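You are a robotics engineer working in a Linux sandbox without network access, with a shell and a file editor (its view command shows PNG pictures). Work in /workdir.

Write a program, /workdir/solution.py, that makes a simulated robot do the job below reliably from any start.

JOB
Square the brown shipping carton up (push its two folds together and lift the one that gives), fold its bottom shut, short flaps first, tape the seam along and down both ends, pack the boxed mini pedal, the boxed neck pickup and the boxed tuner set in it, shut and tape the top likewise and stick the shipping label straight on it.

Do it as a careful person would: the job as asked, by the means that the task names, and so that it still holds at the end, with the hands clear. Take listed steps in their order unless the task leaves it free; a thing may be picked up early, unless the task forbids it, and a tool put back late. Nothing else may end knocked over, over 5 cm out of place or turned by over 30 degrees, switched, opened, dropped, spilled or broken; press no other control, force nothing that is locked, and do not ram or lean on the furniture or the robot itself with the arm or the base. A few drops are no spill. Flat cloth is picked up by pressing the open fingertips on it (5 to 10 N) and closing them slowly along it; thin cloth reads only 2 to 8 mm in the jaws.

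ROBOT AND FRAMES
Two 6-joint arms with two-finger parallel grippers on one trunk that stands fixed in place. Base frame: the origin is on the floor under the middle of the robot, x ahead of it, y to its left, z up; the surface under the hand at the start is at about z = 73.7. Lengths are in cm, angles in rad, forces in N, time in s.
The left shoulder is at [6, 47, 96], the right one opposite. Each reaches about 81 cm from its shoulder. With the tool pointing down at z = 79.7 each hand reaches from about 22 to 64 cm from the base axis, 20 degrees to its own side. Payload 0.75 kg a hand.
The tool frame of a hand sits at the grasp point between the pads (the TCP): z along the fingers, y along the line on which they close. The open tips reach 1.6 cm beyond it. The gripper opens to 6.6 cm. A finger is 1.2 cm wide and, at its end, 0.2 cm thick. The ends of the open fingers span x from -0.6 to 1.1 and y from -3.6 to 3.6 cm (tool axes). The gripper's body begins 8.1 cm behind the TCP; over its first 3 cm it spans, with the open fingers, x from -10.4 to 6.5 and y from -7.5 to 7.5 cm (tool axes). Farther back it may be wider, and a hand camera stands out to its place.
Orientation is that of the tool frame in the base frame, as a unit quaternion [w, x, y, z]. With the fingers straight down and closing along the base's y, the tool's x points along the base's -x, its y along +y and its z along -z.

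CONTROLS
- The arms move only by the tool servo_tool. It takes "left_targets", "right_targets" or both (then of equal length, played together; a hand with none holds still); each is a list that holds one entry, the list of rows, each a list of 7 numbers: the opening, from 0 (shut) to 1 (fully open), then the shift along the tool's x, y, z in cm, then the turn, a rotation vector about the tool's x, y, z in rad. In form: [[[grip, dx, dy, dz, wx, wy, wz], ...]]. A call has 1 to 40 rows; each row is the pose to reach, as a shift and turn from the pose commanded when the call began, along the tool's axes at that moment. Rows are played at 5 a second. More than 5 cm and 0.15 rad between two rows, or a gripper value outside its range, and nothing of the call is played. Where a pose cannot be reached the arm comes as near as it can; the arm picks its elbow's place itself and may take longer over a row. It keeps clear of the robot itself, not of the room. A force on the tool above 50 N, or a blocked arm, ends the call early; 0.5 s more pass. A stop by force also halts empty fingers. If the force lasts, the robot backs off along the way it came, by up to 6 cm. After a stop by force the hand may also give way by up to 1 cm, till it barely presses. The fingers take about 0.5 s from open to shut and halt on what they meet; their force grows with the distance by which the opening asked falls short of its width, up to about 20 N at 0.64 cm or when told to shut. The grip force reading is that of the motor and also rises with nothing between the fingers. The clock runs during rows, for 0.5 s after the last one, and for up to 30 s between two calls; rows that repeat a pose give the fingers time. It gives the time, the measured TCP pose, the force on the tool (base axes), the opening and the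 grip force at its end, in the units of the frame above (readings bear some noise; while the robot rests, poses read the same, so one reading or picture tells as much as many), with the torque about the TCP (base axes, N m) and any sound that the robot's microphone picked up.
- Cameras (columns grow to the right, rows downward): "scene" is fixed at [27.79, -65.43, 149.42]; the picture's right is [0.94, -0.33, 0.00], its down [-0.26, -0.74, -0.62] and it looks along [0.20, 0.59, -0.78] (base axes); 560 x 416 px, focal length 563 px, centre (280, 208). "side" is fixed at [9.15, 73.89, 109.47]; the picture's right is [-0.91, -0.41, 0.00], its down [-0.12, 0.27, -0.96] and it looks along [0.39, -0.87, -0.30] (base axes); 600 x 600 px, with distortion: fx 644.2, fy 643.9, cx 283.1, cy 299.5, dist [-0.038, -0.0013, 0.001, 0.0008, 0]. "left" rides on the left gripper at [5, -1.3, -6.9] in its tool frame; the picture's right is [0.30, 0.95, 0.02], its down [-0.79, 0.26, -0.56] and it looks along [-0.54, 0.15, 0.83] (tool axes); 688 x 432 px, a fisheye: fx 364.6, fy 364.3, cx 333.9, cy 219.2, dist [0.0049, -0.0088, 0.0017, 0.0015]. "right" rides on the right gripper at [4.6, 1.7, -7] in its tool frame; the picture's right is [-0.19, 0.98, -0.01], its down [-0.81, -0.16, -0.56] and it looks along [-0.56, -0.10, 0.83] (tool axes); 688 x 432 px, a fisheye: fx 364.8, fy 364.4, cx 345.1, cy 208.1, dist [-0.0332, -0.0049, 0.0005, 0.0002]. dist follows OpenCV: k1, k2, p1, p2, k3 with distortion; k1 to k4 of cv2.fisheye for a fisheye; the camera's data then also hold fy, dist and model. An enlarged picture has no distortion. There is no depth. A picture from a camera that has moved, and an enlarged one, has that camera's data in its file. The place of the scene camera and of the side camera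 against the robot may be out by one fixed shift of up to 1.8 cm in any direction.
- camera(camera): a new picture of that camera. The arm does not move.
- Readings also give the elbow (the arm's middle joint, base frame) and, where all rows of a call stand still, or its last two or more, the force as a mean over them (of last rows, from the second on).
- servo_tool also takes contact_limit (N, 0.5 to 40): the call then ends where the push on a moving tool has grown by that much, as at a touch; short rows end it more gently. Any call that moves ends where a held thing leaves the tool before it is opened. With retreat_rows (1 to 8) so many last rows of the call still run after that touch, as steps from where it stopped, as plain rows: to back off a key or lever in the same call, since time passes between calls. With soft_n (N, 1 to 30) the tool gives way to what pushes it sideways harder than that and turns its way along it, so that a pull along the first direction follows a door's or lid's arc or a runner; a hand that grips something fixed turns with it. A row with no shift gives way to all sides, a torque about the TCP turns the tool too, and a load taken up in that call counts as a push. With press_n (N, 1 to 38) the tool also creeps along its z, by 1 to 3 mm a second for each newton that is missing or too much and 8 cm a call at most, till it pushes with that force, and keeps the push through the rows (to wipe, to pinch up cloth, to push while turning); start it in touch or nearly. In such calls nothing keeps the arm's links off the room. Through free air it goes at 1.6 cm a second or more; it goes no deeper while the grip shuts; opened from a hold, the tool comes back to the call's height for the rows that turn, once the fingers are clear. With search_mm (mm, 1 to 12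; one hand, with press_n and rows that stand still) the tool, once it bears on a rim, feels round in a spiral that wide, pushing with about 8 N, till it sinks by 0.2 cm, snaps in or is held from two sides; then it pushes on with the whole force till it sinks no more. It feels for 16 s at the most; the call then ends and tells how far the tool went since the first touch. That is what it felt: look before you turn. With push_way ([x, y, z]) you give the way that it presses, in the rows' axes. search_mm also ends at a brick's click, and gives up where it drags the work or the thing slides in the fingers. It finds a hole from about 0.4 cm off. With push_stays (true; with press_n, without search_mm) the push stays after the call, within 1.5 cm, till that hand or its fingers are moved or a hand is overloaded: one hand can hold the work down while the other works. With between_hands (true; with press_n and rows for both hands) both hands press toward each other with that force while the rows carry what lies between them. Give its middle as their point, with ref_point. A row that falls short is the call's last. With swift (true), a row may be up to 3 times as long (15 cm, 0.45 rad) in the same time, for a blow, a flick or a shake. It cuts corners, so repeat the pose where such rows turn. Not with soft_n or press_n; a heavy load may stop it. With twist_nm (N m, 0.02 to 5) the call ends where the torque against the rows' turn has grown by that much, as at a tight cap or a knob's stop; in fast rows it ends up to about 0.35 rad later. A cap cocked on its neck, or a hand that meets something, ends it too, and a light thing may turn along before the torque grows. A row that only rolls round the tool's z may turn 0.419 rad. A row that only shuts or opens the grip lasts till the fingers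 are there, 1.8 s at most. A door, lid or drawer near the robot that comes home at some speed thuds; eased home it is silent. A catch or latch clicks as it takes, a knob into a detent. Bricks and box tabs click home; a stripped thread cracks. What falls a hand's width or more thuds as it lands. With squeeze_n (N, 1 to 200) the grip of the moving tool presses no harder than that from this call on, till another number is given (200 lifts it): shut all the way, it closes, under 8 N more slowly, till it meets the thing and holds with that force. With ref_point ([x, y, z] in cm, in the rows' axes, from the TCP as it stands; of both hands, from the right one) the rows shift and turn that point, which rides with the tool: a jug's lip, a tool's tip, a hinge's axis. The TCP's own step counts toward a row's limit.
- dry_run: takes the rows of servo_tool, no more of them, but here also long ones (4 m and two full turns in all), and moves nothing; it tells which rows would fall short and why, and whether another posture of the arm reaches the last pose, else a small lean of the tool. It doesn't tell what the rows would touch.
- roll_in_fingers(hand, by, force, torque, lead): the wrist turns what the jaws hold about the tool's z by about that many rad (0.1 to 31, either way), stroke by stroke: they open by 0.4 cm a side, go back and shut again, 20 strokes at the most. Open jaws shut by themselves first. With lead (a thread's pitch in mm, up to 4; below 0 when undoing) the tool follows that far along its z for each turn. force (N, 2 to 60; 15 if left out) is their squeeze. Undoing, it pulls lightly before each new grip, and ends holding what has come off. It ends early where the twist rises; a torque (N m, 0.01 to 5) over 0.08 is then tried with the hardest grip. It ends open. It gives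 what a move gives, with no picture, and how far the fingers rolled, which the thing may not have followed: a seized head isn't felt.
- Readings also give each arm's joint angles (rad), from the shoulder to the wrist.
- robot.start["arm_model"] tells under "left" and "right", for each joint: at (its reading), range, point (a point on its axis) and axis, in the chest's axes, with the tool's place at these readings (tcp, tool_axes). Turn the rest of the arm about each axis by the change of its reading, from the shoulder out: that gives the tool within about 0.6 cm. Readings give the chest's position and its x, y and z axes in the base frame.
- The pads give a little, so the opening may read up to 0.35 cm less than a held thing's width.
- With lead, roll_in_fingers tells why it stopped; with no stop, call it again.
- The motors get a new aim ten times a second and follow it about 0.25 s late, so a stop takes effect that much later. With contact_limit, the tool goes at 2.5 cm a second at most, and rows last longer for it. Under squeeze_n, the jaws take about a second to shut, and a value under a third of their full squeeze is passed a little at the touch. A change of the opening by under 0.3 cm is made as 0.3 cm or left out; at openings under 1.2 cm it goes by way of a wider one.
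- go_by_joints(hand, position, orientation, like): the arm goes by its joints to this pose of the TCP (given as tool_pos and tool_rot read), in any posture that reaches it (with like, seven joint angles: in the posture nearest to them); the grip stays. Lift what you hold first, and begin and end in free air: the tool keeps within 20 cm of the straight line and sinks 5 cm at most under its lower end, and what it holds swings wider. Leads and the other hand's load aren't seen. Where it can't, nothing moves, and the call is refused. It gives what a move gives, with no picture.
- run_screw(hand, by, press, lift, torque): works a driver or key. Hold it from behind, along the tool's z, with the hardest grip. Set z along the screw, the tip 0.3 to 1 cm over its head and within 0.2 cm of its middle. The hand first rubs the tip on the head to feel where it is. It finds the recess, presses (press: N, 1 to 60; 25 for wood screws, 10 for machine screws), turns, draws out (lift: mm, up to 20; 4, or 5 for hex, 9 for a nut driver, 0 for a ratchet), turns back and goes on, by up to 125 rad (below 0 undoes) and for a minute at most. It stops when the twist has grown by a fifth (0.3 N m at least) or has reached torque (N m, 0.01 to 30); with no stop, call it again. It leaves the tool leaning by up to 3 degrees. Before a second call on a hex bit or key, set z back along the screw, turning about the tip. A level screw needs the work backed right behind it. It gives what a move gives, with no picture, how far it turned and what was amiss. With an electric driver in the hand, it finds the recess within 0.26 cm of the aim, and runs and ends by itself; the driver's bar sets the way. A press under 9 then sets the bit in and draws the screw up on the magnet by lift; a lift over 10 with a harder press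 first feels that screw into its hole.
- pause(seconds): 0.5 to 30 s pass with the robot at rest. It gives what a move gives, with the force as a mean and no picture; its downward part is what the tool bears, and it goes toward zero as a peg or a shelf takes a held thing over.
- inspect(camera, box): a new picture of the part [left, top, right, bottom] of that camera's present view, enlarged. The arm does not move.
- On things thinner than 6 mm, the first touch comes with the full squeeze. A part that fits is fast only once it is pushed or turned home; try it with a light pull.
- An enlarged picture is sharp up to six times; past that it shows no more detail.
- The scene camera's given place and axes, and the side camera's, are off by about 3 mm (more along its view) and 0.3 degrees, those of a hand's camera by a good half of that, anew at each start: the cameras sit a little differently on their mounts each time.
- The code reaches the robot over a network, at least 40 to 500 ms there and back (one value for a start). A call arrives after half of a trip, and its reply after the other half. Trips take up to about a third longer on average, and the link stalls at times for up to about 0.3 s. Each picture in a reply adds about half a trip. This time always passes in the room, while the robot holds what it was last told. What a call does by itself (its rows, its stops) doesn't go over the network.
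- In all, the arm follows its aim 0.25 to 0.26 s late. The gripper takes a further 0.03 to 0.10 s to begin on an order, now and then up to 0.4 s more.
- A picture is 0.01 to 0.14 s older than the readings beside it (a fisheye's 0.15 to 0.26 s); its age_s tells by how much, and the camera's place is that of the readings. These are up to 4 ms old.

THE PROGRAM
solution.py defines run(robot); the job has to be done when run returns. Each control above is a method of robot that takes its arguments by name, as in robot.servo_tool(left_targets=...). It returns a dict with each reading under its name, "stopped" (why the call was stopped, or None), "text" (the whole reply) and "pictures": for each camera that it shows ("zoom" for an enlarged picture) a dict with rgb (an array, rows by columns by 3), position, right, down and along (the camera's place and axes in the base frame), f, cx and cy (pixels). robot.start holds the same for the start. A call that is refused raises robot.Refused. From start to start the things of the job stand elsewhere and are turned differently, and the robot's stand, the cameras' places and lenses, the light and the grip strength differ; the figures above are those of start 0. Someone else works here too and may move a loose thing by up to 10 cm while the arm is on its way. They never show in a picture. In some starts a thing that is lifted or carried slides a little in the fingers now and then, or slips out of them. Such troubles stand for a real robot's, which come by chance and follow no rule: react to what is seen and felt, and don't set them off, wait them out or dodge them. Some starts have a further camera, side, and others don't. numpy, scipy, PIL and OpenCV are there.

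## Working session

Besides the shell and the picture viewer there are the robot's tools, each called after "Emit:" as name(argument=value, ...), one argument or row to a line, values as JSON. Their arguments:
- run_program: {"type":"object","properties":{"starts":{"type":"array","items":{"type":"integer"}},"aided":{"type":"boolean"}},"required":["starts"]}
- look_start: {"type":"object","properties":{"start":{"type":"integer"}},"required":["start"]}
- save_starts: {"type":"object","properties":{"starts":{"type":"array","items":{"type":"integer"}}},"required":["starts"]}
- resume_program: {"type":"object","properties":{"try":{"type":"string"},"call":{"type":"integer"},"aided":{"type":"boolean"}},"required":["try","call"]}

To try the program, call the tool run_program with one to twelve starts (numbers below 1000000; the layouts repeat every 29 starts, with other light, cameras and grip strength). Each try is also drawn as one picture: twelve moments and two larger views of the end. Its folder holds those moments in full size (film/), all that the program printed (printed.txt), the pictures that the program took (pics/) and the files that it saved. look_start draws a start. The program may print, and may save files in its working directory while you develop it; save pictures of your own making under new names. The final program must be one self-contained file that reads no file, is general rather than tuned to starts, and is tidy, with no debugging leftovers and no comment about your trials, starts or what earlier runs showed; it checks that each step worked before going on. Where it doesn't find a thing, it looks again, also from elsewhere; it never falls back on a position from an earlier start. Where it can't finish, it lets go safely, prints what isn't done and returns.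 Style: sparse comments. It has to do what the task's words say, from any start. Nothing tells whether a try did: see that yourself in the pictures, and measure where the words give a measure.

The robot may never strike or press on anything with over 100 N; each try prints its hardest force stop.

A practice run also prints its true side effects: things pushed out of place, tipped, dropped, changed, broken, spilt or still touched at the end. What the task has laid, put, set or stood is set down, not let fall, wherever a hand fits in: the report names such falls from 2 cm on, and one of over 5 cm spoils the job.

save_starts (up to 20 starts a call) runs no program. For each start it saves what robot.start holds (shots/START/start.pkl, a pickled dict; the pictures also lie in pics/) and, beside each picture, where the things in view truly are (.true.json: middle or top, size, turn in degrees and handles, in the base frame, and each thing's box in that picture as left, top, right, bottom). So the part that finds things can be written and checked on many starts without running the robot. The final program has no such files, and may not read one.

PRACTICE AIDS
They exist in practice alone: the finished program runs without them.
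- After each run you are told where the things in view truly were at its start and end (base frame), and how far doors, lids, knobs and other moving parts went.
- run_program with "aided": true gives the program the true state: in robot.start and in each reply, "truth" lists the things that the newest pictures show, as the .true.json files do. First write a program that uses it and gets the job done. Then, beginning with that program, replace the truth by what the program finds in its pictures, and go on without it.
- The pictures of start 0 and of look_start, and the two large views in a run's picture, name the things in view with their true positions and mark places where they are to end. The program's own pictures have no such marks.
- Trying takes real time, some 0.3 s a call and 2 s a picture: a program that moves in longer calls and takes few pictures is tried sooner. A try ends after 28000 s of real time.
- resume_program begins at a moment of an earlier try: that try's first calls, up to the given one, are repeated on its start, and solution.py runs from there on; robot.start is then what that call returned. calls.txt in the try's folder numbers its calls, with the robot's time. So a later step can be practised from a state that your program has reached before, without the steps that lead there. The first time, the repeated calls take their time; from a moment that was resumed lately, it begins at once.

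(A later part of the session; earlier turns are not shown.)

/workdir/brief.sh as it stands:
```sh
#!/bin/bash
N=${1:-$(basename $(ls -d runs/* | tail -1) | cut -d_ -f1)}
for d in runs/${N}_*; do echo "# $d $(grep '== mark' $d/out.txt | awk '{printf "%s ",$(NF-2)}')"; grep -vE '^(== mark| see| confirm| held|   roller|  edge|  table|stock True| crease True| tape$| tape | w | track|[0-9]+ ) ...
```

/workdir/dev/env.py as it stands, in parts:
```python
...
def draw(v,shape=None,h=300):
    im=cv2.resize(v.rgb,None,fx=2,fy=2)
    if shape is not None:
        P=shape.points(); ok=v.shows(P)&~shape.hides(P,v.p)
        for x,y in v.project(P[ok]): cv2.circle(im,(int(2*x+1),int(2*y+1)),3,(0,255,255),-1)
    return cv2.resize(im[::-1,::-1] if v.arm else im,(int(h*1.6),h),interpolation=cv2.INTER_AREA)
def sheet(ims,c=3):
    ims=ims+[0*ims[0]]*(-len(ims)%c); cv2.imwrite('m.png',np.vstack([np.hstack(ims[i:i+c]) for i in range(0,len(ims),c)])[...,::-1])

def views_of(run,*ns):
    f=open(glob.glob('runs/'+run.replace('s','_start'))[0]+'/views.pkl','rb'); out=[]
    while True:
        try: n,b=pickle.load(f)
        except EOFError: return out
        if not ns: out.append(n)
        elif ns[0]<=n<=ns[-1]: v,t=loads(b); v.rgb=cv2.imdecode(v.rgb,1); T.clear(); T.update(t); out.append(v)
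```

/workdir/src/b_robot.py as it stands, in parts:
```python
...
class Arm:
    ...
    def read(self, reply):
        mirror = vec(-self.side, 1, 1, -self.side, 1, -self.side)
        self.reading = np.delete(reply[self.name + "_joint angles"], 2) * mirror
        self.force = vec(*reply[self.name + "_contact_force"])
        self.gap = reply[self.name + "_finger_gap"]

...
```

Emit:
run_program(
  starts=[30,31,33,34,35,38,40,46,48,75],
  aided=true,
)

```text
start 30: the program ran to its end; ended at 1317 s after 547 calls; force stops 0; side effects: none; picture: runs/140_start30/film.png
truly, at the start (base frame, cm): boxed mini pedal middle [36.4, 24.5, 75.8], turned 64.0 degrees; brown shipping carton inside top [42.6, -8.6, 82.6], turned -94.0 degrees; boxed neck pickup middle [46.5, 20.7, 75.5], turned -5.0 degrees; boxed tuner set middle [43.4, 9.6, 75.6], turned -107.0 degrees; shipping label middle [65.6, 14.4, 81.3], turned -94.0 degrees; brown shipping carton back bottom flap middle [36.6, -25.2, 74.9], turned to 0.0 degrees (shut 90.0, open 0.0); brown shipping carton front bottom flap middle [37.7, -8.3, 73.9], turned to 0.0 degrees (shut 90.0, open 0.0); brown shipping carton left bottom flap middle [38.3, -4.8, 74.6], turned to 0.0 degrees (shut 90.0, open 0.0); brown shipping carton right bottom flap middle [36.7, -28.8, 74.2], turned to -0.0 degrees (shut 90.0, open 0.0); brown shipping carton back wall middle [45.9, -25.9, 74.9], turned to 178.0 degrees (shut 90.0, open 0.0); power lead middle [38.8, 34.9, 74.0]; brown shipping carton left wall middle [47.3, -5.4, 74.6], turned to 2.0 degrees (shut 90.0, open 0.0); power plug middle [49.7, 32.9, 74.3], turned -84.0 degrees; power plug middle [47.5, 35.8, 74.3], turned -112.0 degrees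; brown shipping carton back top flap middle [55.3, -26.5, 74.9], turned to 0.0 degrees (shut 90.0, open 0.0); brown shipping carton front top flap middle [56.4, -9.5, 73.9], turned to 0.0 degrees (shut 90.0, open 0.0)
truly, at the end (base frame, cm): brown shipping carton middle [38.3, -14.9, 79.0], turned 156.0 degrees; boxed mini pedal middle [42.8, -4.3, 76.2], turned -114.0 degrees; brown shipping carton inside top [41.8, -7.0, 74.5], turned 156.0 degrees; boxed neck pickup middle [39.4, -12.4, 76.3], turned -24.0 degrees; boxed tuner set middle [42.4, -4.9, 80.2], turned 66.0 degrees; shipping label middle [43.3, -3.3, 84.2], turned -115.0 degrees; power lead middle [38.8, 34.9, 74.0]; brown shipping carton front top flap middle [40.0, -10.9, 84.0], turned to 90.2 degrees (shut 90.0, open 0.0); power plug middle [47.5, 35.8, 74.3], turned -112.0 degrees; patch lead middle [39.4, 49.7, 74.1]; power plug middle [49.7, 32.9, 74.3], turned -84.0 degrees; patch plug middle [48.5, 42.9, 74.4], turned -111.0 degrees; brown shipping carton left top flap middle [48.7, -10.2, 83.6], turned to 90.4 degrees (shut 90.0, open 0.0); brown shipping carton right top flap middle [34.4, -3.5, 83.7], turned to 90.0 degrees (shut 90.0, open 0.0); red tape gun middle [47.1, -53.0, 76.6], turned -6.0 degrees; brown shipping carton back top flap middle [43.1, -2.7, 84.0], turned to 90.3 degrees (shut 90.0, open 0.0)
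truly, parts that move: brown shipping carton back bottom flap turns from 90 (shut) to 0 (open) degrees: 0 at the start, 0 to 90.3 on the way, 90 at the end; brown shipping carton front bottom flap turns from 90 (shut) to 0 (open) degrees: 0 at the start, -1 to 90.3 on the way, 90 at the end; brown shipping carton left bottom flap turns from 90 (shut) to 0 (open) degrees: 0 at the start, 0 to 150 on the way, 89.7 at the end; brown shipping carton right bottom flap turns from 90 (shut) to 0 (open) degrees: -0 at the start, -0 to 149.2 on the way, 89.7 at the end; brown shipping carton back wall turns from 90 (shut) to 0 (open) degrees: 178 at the start, 45 to 178 on the way, 92.2 at the end; brown shipping carton left wall turns from 90 (shut) to 0 (open) degrees: 2 at the start, 2 to 135 on the way, 87.8 at the end; brown shipping carton back top flap turns from 90 (shut) to 0 (open) degrees: 0 at the start, -1.4 to 90.3 on the way, 90.3 at the end; brown shipping carton front top flap turns from 90 (shut) to 0 (open) degrees: 0 at the start, -0.8 to 90.3 on the way, 90.2 at the end

start 31: the program ran to its end; ended at 1008 s after 453 calls; force stops 0; side effects: none; picture: runs/140_start31/film.png
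truly, at the start (base frame, cm): brown shipping carton middle [42.6, -10.9, 73.9], turned -100.0 degrees; boxed mini pedal middle [33.5, 19.7, 75.9], turned -99.0 degrees; brown shipping carton inside top [38.2, -10.1, 82.6], turned -100.0 degrees; boxed neck pickup middle [50.5, 23.7, 75.6], turned 85.0 degrees; boxed tuner set middle [41.8, 20.6, 75.7], turned 70.0 degrees; shipping label middle [61.8, 20.1, 81.3], turned -74.0 degrees; brown shipping carton left bottom flap middle [34.3, -5.8, 74.6], turned to 0.0 degrees (shut 90.0, open 0.0); brown shipping carton front bottom flap middle [33.3, -9.2, 73.9], turned to 0.0 degrees (shut 90.0, open 0.0); brown shipping carton left wall middle [43.2, -7.4, 74.6], turned to 2.0 degrees (shut 90.0, open 0.0); power lead middle [42.7, 35.1, 74.0]; brown shipping carton back bottom flap middle [30.3, -25.9, 74.9], turned to 0.0 degrees (shut 90.0, open 0.0); power plug middle [52.3, 32.9, 74.3], turned -69.0 degrees; patch plug middle [48.5, 42.2, 74.4], turned -95.0 degrees; brown shipping carton back wall middle [39.5, -27.6, 74.9], turned to 178.0 degrees (shut 90.0, open 0.0); power plug middle [52.9, 37.3, 74.3], turned -98.0 degrees; brown shipping carton left top flap middle [52.0, -9.1, 74.6], turned to 0.0 degrees (shut 90.0, open 0.0)
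truly, at the end (base frame, cm): brown shipping carton middle [38.0, -14.3, 87.4], turned -22.0 degrees; boxed mini pedal middle [33.5, 19.7, 75.9], turned -99.0 degrees; brown shipping carton inside top [41.3, -6.2, 91.9], turned -22.0 degrees; boxed neck pickup middle [50.5, 23.7, 75.6], turned 85.0 degrees; boxed tuner set middle [41.8, 20.6, 75.7], turned 70.0 degrees; shipping label middle [61.8, 20.1, 81.3], turned -74.0 degrees; brown shipping carton left bottom flap middle [34.3, -3.5, 92.1], turned to 90.0 degrees (shut 90.0, open 0.0); brown shipping carton left wall middle [30.4, -1.7, 87.4], turned to 87.7 degrees (shut 90.0, open 0.0); brown shipping carton right wall middle [52.9, -11.0, 87.4], turned to 87.7 degrees (shut 90.0, open 0.0); brown shipping carton right bottom flap middle [49.0, -9.2, 92.1], turned to 90.0 degrees (shut 90.0, open 0.0); leaflet middle [74.8, -16.4, 87.0], turned -89.0 degrees; brown shipping carton back bottom flap middle [43.6, -2.5, 92.5], turned to 90.3 degrees (shut 90.0, open 0.0); brown shipping carton front bottom flap middle [39.7, -10.3, 92.5], turned to 90.2 degrees (shut 90.0, open 0.0); brown shipping carton right top flap middle [52.9, -11.0, 78.4], turned to -0.0 degrees (shut 90.0, open 0.0); brown shipping carton left top flap middle [30.4, -1.7, 78.4], turned to 0.0 degrees (shut 90.0, open 0.0); brown shipping carton back wall middle [45.2, 1.5, 87.4], turned to 92.3 degrees (shut 90.0, open 0.0)
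truly, parts that move: brown shipping carton left bottom flap turns from 90 (shut) to 0 (open) degrees: 0 at the start, 0 to 149.2 on the way, 90 at the end; brown shipping carton front bottom flap turns from 90 (shut) to 0 (open) degrees: 0 at the start, -0.6 to 90.3 on the way, 90.2 at the end; brown shipping carton left wall turns from 90 (shut) to 0 (open) degrees: 2 at the start, 2 to 135 on the way, 87.7 at the end; brown shipping carton back bottom flap turns from 90 (shut) to 0 (open) degrees: 0 at the start, 0 to 90.3 on the way, 90.3 at the end; brown shipping carton back wall turns from 90 (shut) to 0 (open) degrees: 178 at the start, 45 to 178 on the way, 92.3 at the end; brown shipping carton left top flap turns from 90 (shut) to 0 (open) degrees: 0 at the start, 0 to 0 on the way, 0 at the end; brown shipping carton right bottom flap turns from 90 (shut) to 0 (open) degrees: -0 at the start, -0 to 150 on the way, 90 at the end; brown shipping carton right wall turns from 90 (shut) to 0 (open) degrees: 2 at the start, 2 to 135 on the way, 87.7 at the end

start 33: the program ran to its end; ended at 1288 s after 658 calls; force stops 0; side effects: none; picture: runs/140_start33/film.png
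truly, at the start (base frame, cm): brown shipping carton middle [40.7, -17.7, 73.3], turned -92.0 degrees; boxed mini pedal middle [40.5, 7.2, 75.2], turned 84.0 degrees; brown shipping carton inside top [36.3, -17.6, 82.0], turned -92.0 degrees; boxed neck pickup middle [48.1, 7.7, 74.9], turned 80.0 degrees; boxed tuner set middle [31.6, 3.6, 75.0], turned -103.0 degrees; shipping label middle [59.3, 8.2, 80.6], turned -78.0 degrees; brown shipping carton left bottom flap middle [31.9, -13.9, 74.0], turned to 0.0 degrees (shut 90.0, open 0.0); brown shipping carton front bottom flap middle [31.4, -17.4, 73.3], turned to 0.0 degrees (shut 90.0, open 0.0); brown shipping carton left wall middle [40.9, -14.2, 74.0], turned to 2.0 degrees (shut 90.0, open 0.0); power lead middle [42.2, 26.1, 73.4]; brown shipping carton back bottom flap middle [30.7, -34.4, 74.3], turned to 0.0 degrees (shut 90.0, open 0.0); label feeder middle [61.8, 8.7, 76.9], turned -78.0 degrees; brown shipping carton back wall middle [40.1, -34.7, 74.3], turned to 178.0 degrees (shut 90.0, open 0.0); brown shipping carton left top flap middle [49.9, -14.6, 74.0], turned to 0.0 degrees (shut 90.0, open 0.0); power plug middle [52.4, 25.8, 73.7], turned -70.0 degrees; brown shipping carton right bottom flap middle [31.0, -37.9, 73.6], turned to -0.0 degrees (shut 90.0, open 0.0)
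truly, at the end (base frame, cm): brown shipping carton middle [38.4, -14.9, 78.3], turned 154.0 degrees; boxed mini pedal middle [43.5, -4.4, 75.6], turned -116.0 degrees; brown shipping carton inside top [42.2, -7.1, 73.9], turned 154.0 degrees; boxed neck pickup middle [39.2, -12.2, 75.6], turned -26.0 degrees; boxed tuner set middle [42.8, -5.0, 79.6], turned 64.0 degrees; shipping label middle [43.8, -3.3, 83.6], turned -117.0 degrees; brown shipping carton front top flap middle [40.3, -11.0, 83.4], turned to 90.2 degrees (shut 90.0, open 0.0); power lead middle [42.2, 26.1, 73.4]; patch lead middle [39.0, 45.8, 73.5]; patch plug middle [47.1, 39.2, 73.8], turned -117.0 degrees; brown shipping carton left top flap middle [48.9, -10.5, 83.0], turned to 90.0 degrees (shut 90.0, open 0.0); power plug middle [51.6, 32.2, 73.7], turned -78.0 degrees; brown shipping carton right top flap middle [34.9, -3.3, 83.0], turned to 90.0 degrees (shut 90.0, open 0.0); power plug middle [52.4, 25.8, 73.7], turned -70.0 degrees; brown shipping carton back top flap middle [43.5, -2.9, 83.4], turned to 90.3 degrees (shut 90.0, open 0.0); red tape gun middle [43.3, -58.3, 76.0], turned 8.0 degrees
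truly, parts that move: brown shipping carton left bottom flap turns from 90 (shut) to 0 (open) degrees: 0 at the start, 0 to 147.6 on the way, 89.7 at the end; brown shipping carton front bottom flap turns from 90 (shut) to 0 (open) degrees: 0 at the start, -0.2 to 90.3 on the way, 90 at the end; brown shipping carton left wall turns from 90 (shut) to 0 (open) degrees: 2 at the start, 2 to 135 on the way, 87.8 at the end; brown shipping carton back bottom flap turns from 90 (shut) to 0 (open) degrees: 0 at the start, 0 to 90.3 on the way, 90 at the end; brown shipping carton back wall turns from 90 (shut) to 0 (open) degrees: 178 at the start, 45 to 178 on the way, 92.2 at the end; brown shipping carton left top flap turns from 90 (shut) to 0 (open) degrees: 0 at the start, 0 to 149.4 on the way, 90 at the end; brown shipping carton right bottom flap turns from 90 (shut) to 0 (open) degrees: -0 at the start, -0 to 148.8 on the way, 89.7 at the end; brown shipping carton front top flap turns from 90 (shut) to 0 (open) degrees: 0 at the start, -2.9 to 90.3 on the way, 90.2 at the end

start 34: the program ran to its end; ended at 1420 s after 631 calls; force stops 0; side effects: none; picture: runs/140_start34/film.png
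truly, at the start (base frame, cm): brown shipping carton middle [44.2, -4.5, 73.7], turned -84.0 degrees; boxed mini pedal middle [27.8, 12.7, 75.6], turned 100.0 degrees; brown shipping carton inside top [39.8, -5.0, 82.3], turned -84.0 degrees; boxed neck pickup middle [36.8, 19.0, 75.3], turned -87.0 degrees; boxed tuner set middle [44.1, 14.5, 75.4], turned -96.0 degrees; shipping label middle [58.5, 21.7, 81.0], turned -84.0 degrees; brown shipping carton front bottom flap middle [34.9, -5.5, 73.7], turned to 0.0 degrees (shut 90.0, open 0.0); brown shipping carton left bottom flap middle [34.9, -2.0, 74.3], turned to 0.0 degrees (shut 90.0, open 0.0); power lead middle [34.3, 37.4, 74.1]; brown shipping carton back bottom flap middle [36.7, -22.4, 74.6], turned to 0.0 degrees (shut 90.0, open 0.0); brown shipping carton left wall middle [43.8, -1.0, 74.3], turned to 2.0 degrees (shut 90.0, open 0.0); power plug middle [39.0, 40.0, 74.0], turned -103.0 degrees; label feeder middle [61.1, 22.0, 77.2], turned -84.0 degrees; brown shipping carton back wall middle [46.1, -21.4, 74.6], turned to 178.0 degrees (shut 90.0, open 0.0); brown shipping carton right bottom flap middle [37.5, -25.9, 74.0], turned to -0.0 degrees (shut 90.0, open 0.0); power plug middle [45.7, 42.2, 74.1], turned -82.0 degrees
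truly, at the end (base frame, cm): brown shipping carton middle [37.8, -14.1, 78.7], turned 154.0 degrees; boxed mini pedal middle [42.7, -3.7, 75.9], turned 64.0 degrees; brown shipping carton inside top [41.6, -6.3, 74.3], turned 154.0 degrees; boxed neck pickup middle [38.8, -11.4, 76.0], turned -26.0 degrees; boxed tuner set middle [42.3, -4.4, 79.9], turned 64.0 degrees; shipping label middle [43.2, -2.8, 84.0], turned -116.0 degrees; power lead middle [34.3, 37.4, 74.1]; power plug middle [39.0, 40.0, 74.0], turned -103.0 degrees; brown shipping carton front top flap middle [39.7, -10.2, 83.8], turned to 90.2 degrees (shut 90.0, open 0.0); patch plug middle [37.6, 45.0, 74.1], turned -132.0 degrees; power plug middle [45.7, 42.2, 74.1], turned -82.0 degrees; brown shipping carton left top flap middle [48.4, -9.7, 83.4], turned to 90.0 degrees (shut 90.0, open 0.0); patch lead middle [32.0, 54.3, 73.8]; patch plug middle [42.6, 51.9, 74.1], turned -122.0 degrees; brown shipping carton right top flap middle [34.3, -2.6, 83.4], turned to 90.0 degrees (shut 90.0, open 0.0); red tape gun middle [54.1, -46.2, 76.4], turned 35.0 degrees
truly, parts that move: brown shipping carton front bottom flap turns from 90 (shut) to 0 (open) degrees: 0 at the start, -1.2 to 90.3 on the way, 90 at the end; brown shipping carton left bottom flap turns from 90 (shut) to 0 (open) degrees: 0 at the start, 0 to 149.9 on the way, 89.7 at the end; brown shipping carton back bottom flap turns from 90 (shut) to 0 (open) degrees: 0 at the start, 0 to 90.3 on the way, 90 at the end; brown shipping carton left wall turns from 90 (shut) to 0 (open) degrees: 2 at the start, 2 to 135 on the way, 87.8 at the end; brown shipping carton back wall turns from 90 (shut) to 0 (open) degrees: 178 at the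 start, 45 to 178 on the way, 92.2 at the end; brown shipping carton right bottom flap turns from 90 (shut) to 0 (open) degrees: -0 at the start, -0 to 148.9 on the way, 89.7 at the end; brown shipping carton right wall turns from 90 (shut) to 0 (open) degrees: 2 at the start, 2 to 135 on the way, 87.8 at the end; brown shipping carton back top flap turns from 90 (shut) to 0 (open) degrees: 0 at the start, -0.3 to 90.3 on the way, 90.3 at the end

start 35: the program ran to its end; ended at 1150 s after 570 calls; force stops 0; side effects: none; picture: runs/140_start35/film.png
truly, at the start (base frame, cm): brown shipping carton middle [43.5, -14.8, 73.3], turned -95.0 degrees; boxed mini pedal middle [52.1, 8.9, 75.2], turned -95.0 degrees; brown shipping carton inside top [39.0, -14.4, 81.9], turned -95.0 degrees; boxed neck pickup middle [43.3, 10.1, 74.9], turned -87.0 degrees; boxed tuner set middle [34.6, 19.1, 75.0], turned 65.0 degrees; shipping label middle [62.4, 8.3, 80.6], turned -95.0 degrees; brown shipping carton back bottom flap middle [32.8, -31.0, 74.3], turned to 0.0 degrees (shut 90.0, open 0.0); brown shipping carton front bottom flap middle [34.1, -14.0, 73.3], turned to 0.0 degrees (shut 90.0, open 0.0); brown shipping carton back wall middle [42.1, -31.7, 74.3], turned to 178.0 degrees (shut 90.0, open 0.0); brown shipping carton left bottom flap middle [34.8, -10.6, 74.0], turned to 0.0 degrees (shut 90.0, open 0.0); brown shipping carton left wall middle [43.8, -11.3, 74.0], turned to 2.0 degrees (shut 90.0, open 0.0); brown shipping carton right bottom flap middle [32.9, -34.5, 73.6], turned to -0.0 degrees (shut 90.0, open 0.0); brown shipping carton right wall middle [41.8, -35.3, 73.6], turned to 2.0 degrees (shut 90.0, open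 0.0); brown shipping carton back top flap middle [51.5, -32.5, 74.3], turned to 0.0 degrees (shut 90.0, open 0.0); brown shipping carton front top flap middle [52.8, -15.6, 73.3], turned to 0.0 degrees (shut 90.0, open 0.0); brown shipping carton left top flap middle [52.7, -12.0, 74.0], turned to 0.0 degrees (shut 90.0, open 0.0)
truly, at the end (base frame, cm): brown shipping carton middle [38.8, -14.3, 78.3], turned 153.0 degrees; boxed mini pedal middle [43.6, -3.7, 75.5], turned -116.0 degrees; brown shipping carton inside top [42.7, -6.6, 73.9], turned 153.0 degrees; boxed neck pickup middle [39.8, -11.7, 75.6], turned -27.0 degrees; boxed tuner set middle [43.3, -4.6, 79.5], turned -117.0 degrees; shipping label middle [44.2, -2.9, 83.6], turned -118.0 degrees; brown shipping carton front top flap middle [40.7, -10.5, 83.4], turned to 90.2 degrees (shut 90.0, open 0.0); power lead middle [39.3, 28.9, 73.4]; patch lead middle [40.4, 38.8, 73.5]; power plug middle [49.6, 29.0, 73.6], turned -90.0 degrees; brown shipping carton left top flap middle [49.4, -10.1, 83.0], turned to 90.0 degrees (shut 90.0, open 0.0); power plug middle [49.0, 26.8, 73.6], turned -94.0 degrees; patch plug middle [45.7, 49.1, 73.8], turned -45.0 degrees; patch plug middle [52.1, 36.9, 73.8], turned -83.0 degrees; brown shipping carton right top flap middle [35.4, -2.8, 83.0], turned to 90.0 degrees (shut 90.0, open 0.0); red tape gun middle [42.1, -58.1, 76.0], turned 27.0 degrees
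truly, parts that move: brown shipping carton back bottom flap turns from 90 (shut) to 0 (open) degrees: 0 at the start, 0 to 90.3 on the way, 90 at the end; brown shipping carton front bottom flap turns from 90 (shut) to 0 (open) degrees: 0 at the start, -0.4 to 90.3 on the way, 90 at the end; brown shipping carton back wall turns from 90 (shut) to 0 (open) degrees: 178 at the start, 45 to 178 on the way, 92.2 at the end; brown shipping carton left bottom flap turns from 90 (shut) to 0 (open) degrees: 0 at the start, 0 to 149.4 on the way, 89.7 at the end; brown shipping carton left wall turns from 90 (shut) to 0 (open) degrees: 2 at the start, 2 to 135 on the way, 87.8 at the end; brown shipping carton right bottom flap turns from 90 (shut) to 0 (open) degrees: -0 at the start, -0 to 148.3 on the way, 89.7 at the end; brown shipping carton right wall turns from 90 (shut) to 0 (open) degrees: 2 at the start, 2 to 135 on the way, 87.8 at the end; brown shipping carton back top flap turns from 90 (shut) to 0 (open) degrees: 0 at the start, -2 to 90.3 on the way, 90.3 at the end

start 38: the program ran to its end; ended at 1209 s after 537 calls; force stops 0; side effects: none; picture: runs/140_start38/film.png
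truly, at the start (base frame, cm): brown shipping carton middle [43.3, -12.0, 74.6], turned -93.0 degrees; boxed mini pedal middle [49.6, 19.8, 76.5], turned -105.0 degrees; brown shipping carton inside top [38.9, -11.8, 83.3], turned -93.0 degrees; boxed neck pickup middle [33.3, 21.6, 76.2], turned 2.0 degrees; boxed tuner set middle [33.4, 6.3, 76.3], turned -88.0 degrees; shipping label middle [61.5, 11.6, 81.9], turned -93.0 degrees; brown shipping carton left bottom flap middle [34.5, -8.1, 75.3], turned to 0.0 degrees (shut 90.0, open 0.0); brown shipping carton front bottom flap middle [33.9, -11.6, 74.6], turned to 0.0 degrees (shut 90.0, open 0.0); brown shipping carton left wall middle [43.5, -8.5, 75.3], turned to 2.0 degrees (shut 90.0, open 0.0); brown shipping carton back bottom flap middle [33.1, -28.6, 75.6], turned to 0.0 degrees (shut 90.0, open 0.0); brown shipping carton back wall middle [42.5, -29.0, 75.6], turned to 178.0 degrees (shut 90.0, open 0.0); brown shipping carton right bottom flap middle [33.3, -32.1, 74.9], turned to -0.0 degrees (shut 90.0, open 0.0); brown shipping carton left top flap middle [52.5, -9.0, 75.3], turned to 0.0 degrees (shut 90.0, open 0.0); brown shipping carton front top flap middle [52.7, -12.5, 74.6], turned to 0.0 degrees (shut 90.0, open 0.0); power lead middle [36.0, 33.5, 74.7]; brown shipping carton back top flap middle [51.9, -29.5, 75.6], turned to 0.0 degrees (shut 90.0, open 0.0)
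truly, at the end (base frame, cm): brown shipping carton middle [38.0, -14.1, 79.7], turned 155.0 degrees; boxed mini pedal middle [42.3, -3.4, 76.9], turned 66.0 degrees; brown shipping carton inside top [41.7, -6.2, 75.2], turned 155.0 degrees; boxed neck pickup middle [38.9, -11.4, 76.9], turned 155.0 degrees; boxed tuner set middle [42.5, -4.2, 80.9], turned 65.0 degrees; shipping label middle [43.2, -2.4, 85.0], turned -116.0 degrees; power lead middle [36.0, 33.5, 74.7]; brown shipping carton front top flap middle [39.8, -10.2, 84.7], turned to 90.2 degrees (shut 90.0, open 0.0); power plug middle [45.9, 33.7, 75.0], turned -65.0 degrees; power plug middle [45.6, 37.6, 75.0], turned -102.0 degrees; patch plug middle [42.2, 45.6, 75.1], turned -166.0 degrees; brown shipping carton left top flap middle [48.5, -9.5, 84.3], turned to 90.0 degrees (shut 90.0, open 0.0); brown shipping carton right top flap middle [34.3, -2.7, 84.3], turned to 90.0 degrees (shut 90.0, open 0.0); red tape gun middle [43.0, -55.5, 77.3], turned -2.0 degrees; patch plug middle [50.1, 47.9, 75.1], turned -153.0 degrees; brown shipping carton back top flap middle [42.9, -2.0, 84.7], turned to 90.3 degrees (shut 90.0, open 0.0)
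truly, parts that move: brown shipping carton left bottom flap turns from 90 (shut) to 0 (open) degrees: 0 at the start, 0 to 149.2 on the way, 89.7 at the end; brown shipping carton front bottom flap turns from 90 (shut) to 0 (open) degrees: 0 at the start, -0.4 to 90.3 on the way, 90 at the end; brown shipping carton left wall turns from 90 (shut) to 0 (open) degrees: 2 at the start, 2 to 135 on the way, 87.8 at the end; brown shipping carton back bottom flap turns from 90 (shut) to 0 (open) degrees: 0 at the start, 0 to 90.3 on the way, 90 at the end; brown shipping carton back wall turns from 90 (shut) to 0 (open) degrees: 178 at the start, 45 to 178 on the way, 92.2 at the end; brown shipping carton right bottom flap turns from 90 (shut) to 0 (open) degrees: -0 at the start, -0 to 149.1 on the way, 89.7 at the end; brown shipping carton left top flap turns from 90 (shut) to 0 (open) degrees: 0 at the start, 0 to 148.6 on the way, 90 at the end; brown shipping carton front top flap turns from 90 (shut) to 0 (open) degrees: 0 at the start, -1.3 to 90.3 on the way, 90.2 at the end

start 40: the program ran to its end; ended at 1418 s after 624 calls; force stops 0; side effects: none; picture: runs/140_start40/film.png
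truly, at the start (base frame, cm): brown shipping carton middle [41.4, -8.7, 74.6], turned -92.0 degrees; boxed mini pedal middle [30.5, 17.5, 76.5], turned -99.0 degrees; brown shipping carton inside top [36.9, -8.5, 83.2], turned -92.0 degrees; boxed neck pickup middle [47.7, 18.0, 76.2], turned -104.0 degrees; boxed tuner set middle [39.5, 16.5, 76.3], turned -99.0 degrees; shipping label middle [59.2, 15.2, 81.9], turned -92.0 degrees; brown shipping carton front bottom flap middle [32.0, -8.3, 74.6], turned to 0.0 degrees (shut 90.0, open 0.0); brown shipping carton left bottom flap middle [32.5, -4.8, 75.2], turned to 0.0 degrees (shut 90.0, open 0.0); brown shipping carton left wall middle [41.5, -5.1, 75.2], turned to 2.0 degrees (shut 90.0, open 0.0); brown shipping carton back bottom flap middle [31.4, -25.3, 75.5], turned to 0.0 degrees (shut 90.0, open 0.0); brown shipping carton back wall middle [40.8, -25.6, 75.5], turned to 178.0 degrees (shut 90.0, open 0.0); brown shipping carton right bottom flap middle [31.6, -28.8, 74.9], turned to -0.0 degrees (shut 90.0, open 0.0); brown shipping carton right wall middle [40.6, -29.2, 74.9], turned to 2.0 degrees (shut 90.0, open 0.0); brown shipping carton left top flap middle [50.5, -5.5, 75.2], turned to 0.0 degrees (shut 90.0, open 0.0); brown shipping carton front top flap middle [50.7, -9.0, 74.6], turned to 0.0 degrees (shut 90.0, open 0.0); brown shipping carton back top flap middle [50.1, -26.0, 75.5], turned to 0.0 degrees (shut 90.0, open 0.0)
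truly, at the end (base frame, cm): brown shipping carton middle [38.2, -14.6, 79.6], turned 153.0 degrees; boxed mini pedal middle [43.1, -4.0, 76.8], turned -117.0 degrees; brown shipping carton inside top [42.1, -6.9, 75.2], turned 153.0 degrees; boxed neck pickup middle [38.9, -11.9, 76.9], turned -27.0 degrees; boxed tuner set middle [42.7, -4.8, 80.8], turned 63.0 degrees; shipping label middle [43.8, -3.3, 84.9], turned -117.0 degrees; patch lead middle [34.0, 39.8, 75.0]; power lead middle [35.0, 36.0, 74.6]; brown shipping carton front top flap middle [40.1, -10.8, 84.7], turned to 90.2 degrees (shut 90.0, open 0.0); power plug middle [45.0, 33.1, 74.9], turned -92.0 degrees; power plug middle [45.2, 38.3, 74.9], turned -92.0 degrees; red tape gun middle [44.9, -50.1, 77.3], turned 58.0 degrees; brown shipping carton left top flap middle [48.8, -10.4, 84.3], turned to 90.0 degrees (shut 90.0, open 0.0); brown shipping carton right top flap middle [34.8, -3.0, 84.3], turned to 90.0 degrees (shut 90.0, open 0.0); brown shipping carton back top flap middle [43.5, -2.7, 84.7], turned to 90.3 degrees (shut 90.0, open 0.0); brown shipping carton front bottom flap middle [40.1, -10.8, 74.6], turned to 90.0 degrees (shut 90.0, open 0.0)
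truly, parts that move: brown shipping carton front bottom flap turns from 90 (shut) to 0 (open) degrees: 0 at the start, -1.1 to 90.3 on the way, 90 at the end; brown shipping carton left bottom flap turns from 90 (shut) to 0 (open) degrees: 0 at the start, 0 to 148.2 on the way, 89.7 at the end; brown shipping carton left wall turns from 90 (shut) to 0 (open) degrees: 2 at the start, 2 to 135 on the way, 87.8 at the end; brown shipping carton back bottom flap turns from 90 (shut) to 0 (open) degrees: 0 at the start, 0 to 90.3 on the way, 90 at the end; brown shipping carton back wall turns from 90 (shut) to 0 (open) degrees: 178 at the start, 45 to 178 on the way, 92.2 at the end; brown shipping carton right bottom flap turns from 90 (shut) to 0 (open) degrees: -0 at the start, -0 to 149.1 on the way, 89.7 at the end; brown shipping carton right wall turns from 90 (shut) to 0 (open) degrees: 2 at the start, 2 to 135 on the way, 87.8 at the end; brown shipping carton left top flap turns from 90 (shut) to 0 (open) degrees: 0 at the start, 0 to 149.7 on the way, 90 at the end

start 46: the program ran to its end; ended at 1401 s after 620 calls; force stops 0; side effects: none; picture: runs/140_start46/film.png
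truly, at the start (base frame, cm): brown shipping carton middle [45.4, -8.5, 74.3], turned -87.0 degrees; boxed mini pedal middle [44.4, 16.1, 76.2], turned -87.0 degrees; brown shipping carton inside top [40.9, -8.8, 83.0], turned -87.0 degrees; boxed neck pickup middle [26.6, 3.3, 75.9], turned 68.0 degrees; boxed tuner set middle [30.3, 17.2, 76.0], turned 96.0 degrees; shipping label middle [57.5, 13.7, 81.6], turned -52.0 degrees; brown shipping carton left bottom flap middle [36.2, -5.5, 75.0], turned to 0.0 degrees (shut 90.0, open 0.0); brown shipping carton front bottom flap middle [36.0, -9.0, 74.3], turned to 0.0 degrees (shut 90.0, open 0.0); brown shipping carton back bottom flap middle [36.9, -26.0, 75.3], turned to 0.0 degrees (shut 90.0, open 0.0); brown shipping carton left wall middle [45.2, -5.0, 75.0], turned to 2.0 degrees (shut 90.0, open 0.0); brown shipping carton back wall middle [46.3, -25.5, 75.3], turned to 178.0 degrees (shut 90.0, open 0.0); brown shipping carton right bottom flap middle [37.5, -29.5, 74.6], turned to -0.0 degrees (shut 90.0, open 0.0); power plug middle [34.2, 30.4, 74.7], turned -139.0 degrees; brown shipping carton right wall middle [46.5, -29.0, 74.6], turned to 2.0 degrees (shut 90.0, open 0.0); brown shipping carton left top flap middle [54.2, -4.5, 75.0], turned to 0.0 degrees (shut 90.0, open 0.0); brown shipping carton front top flap middle [54.7, -8.0, 74.3], turned to 0.0 degrees (shut 90.0, open 0.0)
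truly, at the end (base frame, cm): brown shipping carton middle [37.9, -13.8, 79.4], turned 152.0 degrees; boxed mini pedal middle [42.9, -3.3, 76.6], turned -118.0 degrees; brown shipping carton inside top [41.9, -6.2, 74.9], turned 152.0 degrees; boxed neck pickup middle [38.7, -11.1, 76.6], turned 152.0 degrees; boxed tuner set middle [42.8, -4.0, 80.6], turned 62.0 degrees; shipping label middle [43.8, -2.3, 84.7], turned -120.0 degrees; power plug middle [34.2, 30.4, 74.7], turned -139.0 degrees; power lead middle [25.5, 38.8, 74.4]; power plug middle [34.8, 40.1, 74.7], turned -121.0 degrees; patch plug middle [30.4, 46.7, 74.8], turned -127.0 degrees; brown shipping carton front top flap middle [39.9, -10.0, 84.4], turned to 90.2 degrees (shut 90.0, open 0.0); red tape gun middle [42.8, -48.7, 77.0], turned -51.0 degrees; patch plug middle [34.4, 52.2, 74.8], turned -120.0 degrees; brown shipping carton left top flap middle [48.5, -9.9, 84.0], turned to 90.0 degrees (shut 90.0, open 0.0); patch lead middle [24.1, 55.1, 74.5]; power plug middle [35.4, 56.1, 74.7], turned -86.0 degrees
truly, parts that move: brown shipping carton left bottom flap turns from 90 (shut) to 0 (open) degrees: 0 at the start, 0 to 149.2 on the way, 89.7 at the end; brown shipping carton front bottom flap turns from 90 (shut) to 0 (open) degrees: 0 at the start, -0.2 to 90.3 on the way, 90 at the end; brown shipping carton back bottom flap turns from 90 (shut) to 0 (open) degrees: 0 at the start, 0 to 90.3 on the way, 90 at the end; brown shipping carton left wall turns from 90 (shut) to 0 (open) degrees: 2 at the start, 2 to 135 on the way, 87.8 at the end; brown shipping carton back wall turns from 90 (shut) to 0 (open) degrees: 178 at the start, 45 to 178 on the way, 92.2 at the end;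 brown shipping carton right bottom flap turns from 90 (shut) to 0 (open) degrees: -0 at the start, -0 to 147.7 on the way, 89.7 at the end; brown shipping carton right wall turns from 90 (shut) to 0 (open) degrees: 2 at the start, 2 to 135 on the way, 87.8 at the end; brown shipping carton left top flap turns from 90 (shut) to 0 (open) degrees: 0 at the start, 0 to 148.2 on the way, 90 at the end

start 48: the program ran to its end; ended at 1197 s after 601 calls; force stops 0; side effects: none; picture: runs/140_start48/film.png
truly, at the start (base frame, cm): brown shipping carton middle [45.7, -3.4, 73.9], turned -83.0 degrees; boxed mini pedal middle [49.0, 23.1, 75.8], turned 107.0 degrees; brown shipping carton inside top [41.3, -3.9, 82.5], turned -83.0 degrees; boxed neck pickup middle [38.2, 17.3, 75.5], turned 72.0 degrees; boxed tuner set middle [62.6, 8.5, 75.6], turned -95.0 degrees; shipping label middle [59.7, 23.0, 81.2], turned -83.0 degrees; brown shipping carton front bottom flap middle [36.4, -4.5, 73.9], turned to 0.0 degrees (shut 90.0, open 0.0); brown shipping carton left bottom flap middle [36.4, -1.0, 74.5], turned to 0.0 degrees (shut 90.0, open 0.0); brown shipping carton back bottom flap middle [38.4, -21.4, 74.8], turned to 0.0 degrees (shut 90.0, open 0.0); brown shipping carton left wall middle [45.3, 0.1, 74.5], turned to 2.0 degrees (shut 90.0, open 0.0); brown shipping carton right bottom flap middle [39.2, -24.8, 74.2], turned to -0.0 degrees (shut 90.0, open 0.0); brown shipping carton back wall middle [47.8, -20.3, 74.8], turned to 178.0 degrees (shut 90.0, open 0.0); brown shipping carton right wall middle [48.2, -23.8, 74.2], turned to 2.0 degrees (shut 90.0, open 0.0); brown shipping carton left top flap middle [54.2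, 1.2, 74.5], turned to 0.0 degrees (shut 90.0, open 0.0); brown shipping carton front top flap middle [55.1, -2.3, 73.9], turned to 0.0 degrees (shut 90.0, open 0.0); brown shipping carton back top flap middle [57.1, -19.1, 74.8], turned to 0.0 degrees (shut 90.0, open 0.0)
truly, at the end (base frame, cm): brown shipping carton middle [38.3, -14.2, 78.9], turned 154.0 degrees; boxed mini pedal middle [42.9, -3.6, 76.1], turned -116.0 degrees; brown shipping carton inside top [42.2, -6.4, 74.5], turned 154.0 degrees; boxed neck pickup middle [39.3, -11.6, 76.2], turned 154.0 degrees; boxed tuner set middle [43.2, -4.0, 80.1], turned 63.0 degrees; shipping label middle [43.7, -2.5, 84.2], turned -118.0 degrees; power lead middle [32.5, 39.8, 73.9]; brown shipping carton front top flap middle [40.2, -10.3, 84.0], turned to 90.2 degrees (shut 90.0, open 0.0); power plug middle [42.9, 38.5, 74.2], turned -83.0 degrees; power plug middle [42.3, 43.6, 74.2], turned -83.0 degrees; patch plug middle [39.9, 47.6, 74.4], turned -106.0 degrees; patch lead middle [30.6, 53.6, 74.1]; brown shipping carton left top flap middle [48.9, -9.9, 83.6], turned to 90.0 degrees (shut 90.0, open 0.0); brown shipping carton right top flap middle [34.9, -2.7, 83.6], turned to 90.0 degrees (shut 90.0, open 0.0); red tape gun middle [55.5, -45.1, 76.6], turned 40.0 degrees; patch plug middle [41.2, 57.5, 74.4], turned -85.0 degrees
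truly, parts that move: brown shipping carton front bottom flap turns from 90 (shut) to 0 (open) degrees: 0 at the start, -1.2 to 90.3 on the way, 90 at the end; brown shipping carton left bottom flap turns from 90 (shut) to 0 (open) degrees: 0 at the start, 0 to 150.4 on the way, 89.7 at the end; brown shipping carton back bottom flap turns from 90 (shut) to 0 (open) degrees: 0 at the start, 0 to 90.3 on the way, 90 at the end; brown shipping carton left wall turns from 90 (shut) to 0 (open) degrees: 2 at the start, 2 to 135 on the way, 87.8 at the end; brown shipping carton right bottom flap turns from 90 (shut) to 0 (open) degrees: -0 at the start, -0 to 148.7 on the way, 89.7 at the end; brown shipping carton back wall turns from 90 (shut) to 0 (open) degrees: 178 at the start, 45 to 178 on the way, 92.2 at the end; brown shipping carton right wall turns from 90 (shut) to 0 (open) degrees: 2 at the start, 2 to 135 on the way, 87.8 at the end; brown shipping carton left top flap turns from 90 (shut) to 0 (open) degrees: 0 at the start, 0 to 149 on the way, 90 at the end

start 75: the program ran to its end; ended at 1149 s after 593 calls; force stops 0; side effects: none; picture: runs/140_start75/film.png
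truly, at the start (base frame, cm): brown shipping carton middle [45.4, -8.5, 74.3], turned -87.0 degrees; boxed mini pedal middle [44.4, 16.1, 76.2], turned -87.0 degrees; brown shipping carton inside top [40.9, -8.8, 83.0], turned -87.0 degrees; boxed neck pickup middle [26.6, 3.3, 75.9], turned 68.0 degrees; boxed tuner set middle [30.3, 17.2, 76.0], turned 96.0 degrees; shipping label middle [57.5, 13.7, 81.6], turned -52.0 degrees; brown shipping carton left bottom flap middle [36.2, -5.5, 75.0], turned to 0.0 degrees (shut 90.0, open 0.0); brown shipping carton front bottom flap middle [36.0, -9.0, 74.3], turned to 0.0 degrees (shut 90.0, open 0.0); power plug middle [34.2, 30.4, 74.7], turned -139.0 degrees; label feeder middle [59.5, 15.3, 77.9], turned -52.0 degrees; brown shipping carton left wall middle [45.2, -5.0, 75.0], turned to 2.0 degrees (shut 90.0, open 0.0); brown shipping carton back bottom flap middle [36.9, -26.0, 75.3], turned to 0.0 degrees (shut 90.0, open 0.0); brown shipping carton back wall middle [46.3, -25.5, 75.3], turned to 178.0 degrees (shut 90.0, open 0.0); brown shipping carton right bottom flap middle [37.5, -29.5, 74.6], turned to -0.0 degrees (shut 90.0, open 0.0); brown shipping carton left top flap middle [54.2, -4.5, 75.0], turned to 0.0 degrees (shut 90.0, open 0.0); power plug middle [34.9, 40.2, 74.7], turned -120.0 degrees
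truly, at the end (base frame, cm): brown shipping carton middle [38.1, -14.2, 79.4], turned 154.0 degrees; boxed mini pedal middle [43.0, -3.4, 76.6], turned 65.0 degrees; brown shipping carton inside top [41.9, -6.3, 74.9], turned 154.0 degrees; boxed neck pickup middle [39.0, -11.5, 76.6], turned 154.0 degrees; boxed tuner set middle [42.7, -4.2, 80.6], turned -116.0 degrees; shipping label middle [43.6, -2.5, 84.6], turned -118.0 degrees; power plug middle [34.2, 30.4, 74.7], turned -139.0 degrees; power lead middle [25.5, 38.8, 74.4]; power plug middle [34.9, 40.2, 74.7], turned -120.0 degrees; patch plug middle [30.3, 46.7, 74.8], turned -127.0 degrees; brown shipping carton front top flap middle [40.0, -10.3, 84.4], turned to 90.2 degrees (shut 90.0, open 0.0); red tape gun middle [42.8, -48.1, 77.0], turned -49.0 degrees; patch plug middle [34.3, 52.2, 74.8], turned -120.0 degrees; brown shipping carton left top flap middle [48.6, -9.7, 84.0], turned to 90.0 degrees (shut 90.0, open 0.0); patch lead middle [24.1, 55.1, 74.5]; brown shipping carton right top flap middle [34.5, -2.7, 84.0], turned to 90.0 degrees (shut 90.0, open 0.0)
truly, parts that move: brown shipping carton left bottom flap turns from 90 (shut) to 0 (open) degrees: 0 at the start, 0 to 149.8 on the way, 89.7 at the end; brown shipping carton front bottom flap turns from 90 (shut) to 0 (open) degrees: 0 at the start, -0.9 to 90.3 on the way, 90 at the end; brown shipping carton left wall turns from 90 (shut) to 0 (open) degrees: 2 at the start, 2 to 135 on the way, 87.8 at the end; brown shipping carton back bottom flap turns from 90 (shut) to 0 (open) degrees: 0 at the start, 0 to 90.3 on the way, 90 at the end; brown shipping carton back wall turns from 90 (shut) to 0 (open) degrees: 178 at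 the start, 45 to 178 on the way, 92.2 at the end; brown shipping carton right bottom flap turns from 90 (shut) to 0 (open) degrees: -0 at the start, -0 to 149.1 on the way, 89.7 at the end; brown shipping carton left top flap turns from 90 (shut) to 0 (open) degrees: 0 at the start, 0 to 150.1 on the way, 90 at the end; brown shipping carton front top flap turns from 90 (shut) to 0 (open) degrees: 0 at the start, -4.1 to 90.3 on the way, 90.2 at the end
```

```bash
cd /workdir && ./brief.sh
```

```text
# runs/140_start30 27 41 93 143 227 252 381 432 515 546 
  CLIP 200 left 0.6 [-0.88  0.92  0.31 -0.25  1.42  0.46]
 taped True [0.58] [(6.0), (6.2)]
  STOP 278 5 (left hand): the held thing left the tool; the commanded pose is now
Setback: a thing slipped out of the fingers
   at 280 [] l lag=[ 0.1 -0.   0. ] F=[-3.  2. -2.] r lag=[0. 0. 0.] F=[ 2. -1.  1.] [0.0, 6.59]
('mini', [0.1, 2.8, 2.4], 0, 0) ('neck', [0.3, -5.9, 2.5], 0, 0) ('tune', [0.0, 2.2, 6.4], 0, 0)
 taped True [0.62] [(7.0), (7.0)]
 labelled [0.51]
label [ 0.14  3.96 10.42] -0.8
# runs/140_start31 27 27 109 160 
 taped False [0.3] [(1.0), (6.0), (1.0), (6.2), (1.0), (5.9)]
 taped False [0.28] [(1.0), (6.0), (1.0), (6.2), (1.0), (5.9)]
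Setback: the tape gun has slid in the fingers
   at 355 [] l lag=[-0.  -0.  -0.5] F=[ 1. -1. -1.] r lag=[ 0.1 -0.2 -0.5] F=[6. 3. 2.] [6.57, 2.19]
 taped False [0.3] [(1.0), (6.0), (1.0), (6.3), (1.0), (5.9)]
"solution.py", line 2080, in go
    for k,(name,f) in list(enumerate(j.steps()))[k0:last+1]: f(); j.k=k+1; mark(j,name)
                                                             ~^^
  File "solution.py", line 1846, in seal
    self.achieve(run_strip, self.taped)
    ~~~~~~~~~~~~^^^^^^^^^^^^^^^^^^^^^^^
  File "solution.py", line 1107, in achieve
    raise Failed(reason)
<run_path>.Failed: it did not come out right

# runs/140_start33 27 93 164 216 314 339 491 542 624 657 
Setback: a finger landed on the neck pickup
   at 32 [] l lag=[ 0.4  0.5 -0.5] F=[-9.  6.  8.] r lag=[ 0.   0.  -0.2] F=[-8. -6. -2.] [6.54, 6.61]
Setback: the neck pickup was not seen in the hand
   at 43 [0.18] l lag=[-0.  -0.   0.3] F=[  0.  -0. -10.] r lag=[ 0.  -0.1 -0.1] F=[-11.  -9.  -6.] [5.47, 6.61]
 taped True [0.58] [(5.7), (6.2)]
Setback: the mini pedal was not seen in the hand
   at 413 [0.2] l lag=[ 0.   0.  -0.4] F=[-7. 13.  5.] r lag=[-0.1  0.  -0. ] F=[7. 2. 5.] [5.43, 6.61]
('mini', [0.4, 3.0, 2.8], 0, 0) ('neck', [-0.1, -5.9, 2.8], 0, 0) ('tune', [-0.0, 2.1, 6.8], 0, 0)
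 taped True [0.59] [(7.0), (7.0)]
 labelled [0.51]
label [ 0.1   4.11 10.8 ] -0.9
# runs/140_start34 27 56 134 185 328 353 464 515 599 630 
  ! 218 ['right hand out of reach, approached as far as the arm can: row 39 (row 39: joint 6 at its end (1 is at the shoulder); short by 0.2 cm and 0.
Setback: the tape gun was held up
   at 221 [] l lag=[-0.   0.1 -0. ] F=[ 2. -1.  8.] r lag=[ 0. -0. -0.] F=[-0.  0. -5.] [2.6, 2.11]
  CLIP 221 right 0.7 [ 0.85 -0.17  1.81  0.09  0.37  3.08]
  CLIP 222 right 0.6 [ 0.85 -0.17  1.64  0.06  0.54  3.07]
 taped False [0.46] ['-0.1', '-0.3', '-0.4r', '0.2r', '0.2r', '0.4', '0.2', '0.5r', '-0.2r', '-0.2r', '-0.0r', (5.9), (1.0), (5.9), (1.0), (5.8), (1.0
 taped True [0.6] [(5.8), (6.1)]
('mini', [0.2, 2.9, 2.5], 0, 0) ('neck', [-0.0, -5.9, 2.6], 0, 0) ('tune', [0.2, 2.0, 6.6], 0, 0)
 taped True [0.67] [(7.0), (7.0)]
 labelled [0.59]
label [ 0.25  3.84 10.61] -0.2
# runs/140_start35 27 56 128 179 263 288 399 452 536 569 
 taped True [0.56] [(5.8), (6.1)]
('mini', [-0.1, 3.0, 2.7], 0, 0) ('neck', [0.1, -5.8, 2.7], 0, 0) ('tune', [0.0, 2.1, 6.7], 0, 0)
  ! 425 ["right hand out of reach, approached as far as the arm can: row 1 (row 1: the arm can't take that pose from this posture; short by 0.0 cm and
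 taped True [0.6] [(7.0), (7.0)]
 labelled [0.53]
label [ 0.02  3.98 10.65] -1.4
# runs/140_start38 27 41 92 143 226 251 362 422 504 536 
 taped True [0.62] [(6.0), (6.3)]
('mini', [-0.3, 2.8, 2.5], 1, 0) ('neck', [-0.1, -5.9, 2.6], 0, 0) ('tune', [0.3, 2.1, 6.5], 0, 0)
 taped True [0.66] [(7.0), (7.0)]
 labelled [0.53]
label [ 0.15  4.13 10.59] -1.5
# runs/140_start40 27 71 120 172 320 345 456 507 591 623 
Setback: the tape gun's roller did not get onto the top
   at 206 [] l lag=[ 0.2  0.4 -0.1] F=[ 3. -9. 18.] r lag=[-0.1  0.2 -0.3] F=[-12.  -4.  -7.] [6.53, 2.23]
 taped False [0.21] ['0.0', '-0.2', '-0.0', '0.0', '0.3r', '0.3', '0.3r', '-0.6', '-0.2', '-0.7r', '0.4', '-0.0', '-0.5', '-1.6r', '1.1', (6.0), (1.0)
 taped True [0.6] [(6.0), (6.0)]
('mini', [-0.1, 3.0, 2.7], 0, 0) ('neck', [-0.3, -5.9, 2.8], 0, 0) ('tune', [-0.0, 2.1, 6.7], 0, 0)
 taped True [0.61] [(7.0), (7.0)]
 labelled [0.54]
label [ 0.23  3.98 10.76] -0.2
# runs/140_start46 27 71 172 223 307 332 443 503 587 619 
 taped True [0.59] [(5.8), (6.0)]
('mini', [-0.2, 3.0, 2.6], 0, 0) ('neck', [-0.1, -5.9, 2.7], 0, 0) ('tune', [0.0, 2.4, 6.6], 0, 0)
 taped True [0.62] [(7.0), (7.0)]
 labelled [0.56]
label [ 0.17  4.28 10.65] -2.1
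# runs/140_start48 27 56 110 161 245 270 434 486 569 600 
 taped True [0.56] [(5.9), (6.4)]
  STOP 335 6 (left hand): the held thing left the tool; the commanded pose is now
Setback: a thing slipped out of the fingers
   at 337 [] l lag=[-0. -0.  0.] F=[-1.  1. -2.] r lag=[0.1 0.  0. ] F=[-3. -1. -4.] [0.06, 6.59]
  CLIP 401 left 1.1 [-0.64  0.95  0.31  0.02  1.65  1.01]
('mini', [-0.3, 2.9, 2.6], 0, 0) ('neck', [-0.0, -5.9, 2.7], 0, 0) ('tune', [0.2, 2.7, 6.6], -1, 0)
 taped True [0.6] [(7.0), (7.0)]
 labelled [0.53]
label [ 0.01  4.18 10.68] -1.9
# runs/140_start75 27 71 148 198 282 307 418 478 560 592 
 taped True [0.64] [(5.9), (6.0)]
('mini', [0.1, 3.0, 2.5], 0, 0) ('neck', [-0.0, -5.9, 2.6], 0, 0) ('tune', [0.2, 2.3, 6.5], 0, 0)
 taped True [0.67] [(7.0), (7.0)]
 labelled [0.54]
label [ 0.26  4.22 10.48] -2.5
```

```bash
cd /workdir && awk '/mark folding the bottom/,0' runs/140_start31/out.txt | cut -c1-230 | head -24; cat > /tmp/a.py <<'E'
exec(open('dev/env.py').read())
ims=[]
f=sorted(glob.glob('runs/140_start31/*shut.pkl'))[0]; n=int(f.split('_')[-2])
V=views_of('140s31',n-8,n+12)
sheet([draw(v,None,300) for v in V[:9]],3)
E
python3 /tmp/a.py
```

```text
== mark folding the bottom shut 160 t 337.4
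 see gun 162 [0.43, 0.29] [-0.3  0.  -0. ] -0.0
 confirm [0.32] [-0.   0.  -0.1] -0.1
 held [0.45] [ 0.5 -0.3  1.6] [-0.01  0.11 -0.01]
   roller err [-0.4  -0.07  0.03] piv 0.66 pad -1.5
 see unmoved True 0.41 0.41
 track [0.61] [0.9 0.1]
 held [0.41] [-0.9  0.2 -0.1] [ 0.01 -0.07  0.01]
   roller err [-0.25  0.23  0.19] piv 0.59 pad -1.8
 track [0.37] [0.2 0.1]
 held [0.37] [-0.6 -1.7 -0.2] [ 0.03 -0.01  0.24]
   roller err [-0.35  0.4   0.13] piv 0.58 pad -2.1
 track [0.32] [0.3 0.1]
 tape 0.1 -0.3 0.3 0.2 0.4 0.4 0.2 -1.1 -0.1 0.4r -0.0 -0.2 -0.1S -0.0 0.4 -0.3r -0.0 0.3r -0.2r -0.0 -0.2 0.0 0.0 0.1r 0.0 -0.0r -0.2 -0.0S 0.0
 see inv 242 [0.31] [41.3 -6.4] -0.4 [90. 90. 90. 90.] 1.8 ([90, 90, 90, 90], '[-0.3 -0.1  0. ] -0.1')
 taped False [0.3] [(1.0), (6.0), (1.0), (6.2), (1.0), (5.9)]
 see gun 253 [0.44, 0.4] [-0.4 -0.   0.1] 0.4
 confirm [0.31] [ 0.1  0.1 -0.2] 0.1
 held [0.44] [ 0.6 -0.3  1.6] [-0.01  0.11 -0.01]
   roller err [-0.3  -0.06  0.04] piv 0.66 pad -1.6
 see unmoved True 0.37 0.31
 track [0.43] [0.5 0.1]
 held [0.42] [-0.7  0.1 -0.1] [ 0.   -0.06  0.01]
   roller err [-0.33  0.27  0.09] piv 0.60 pad -1.8
```

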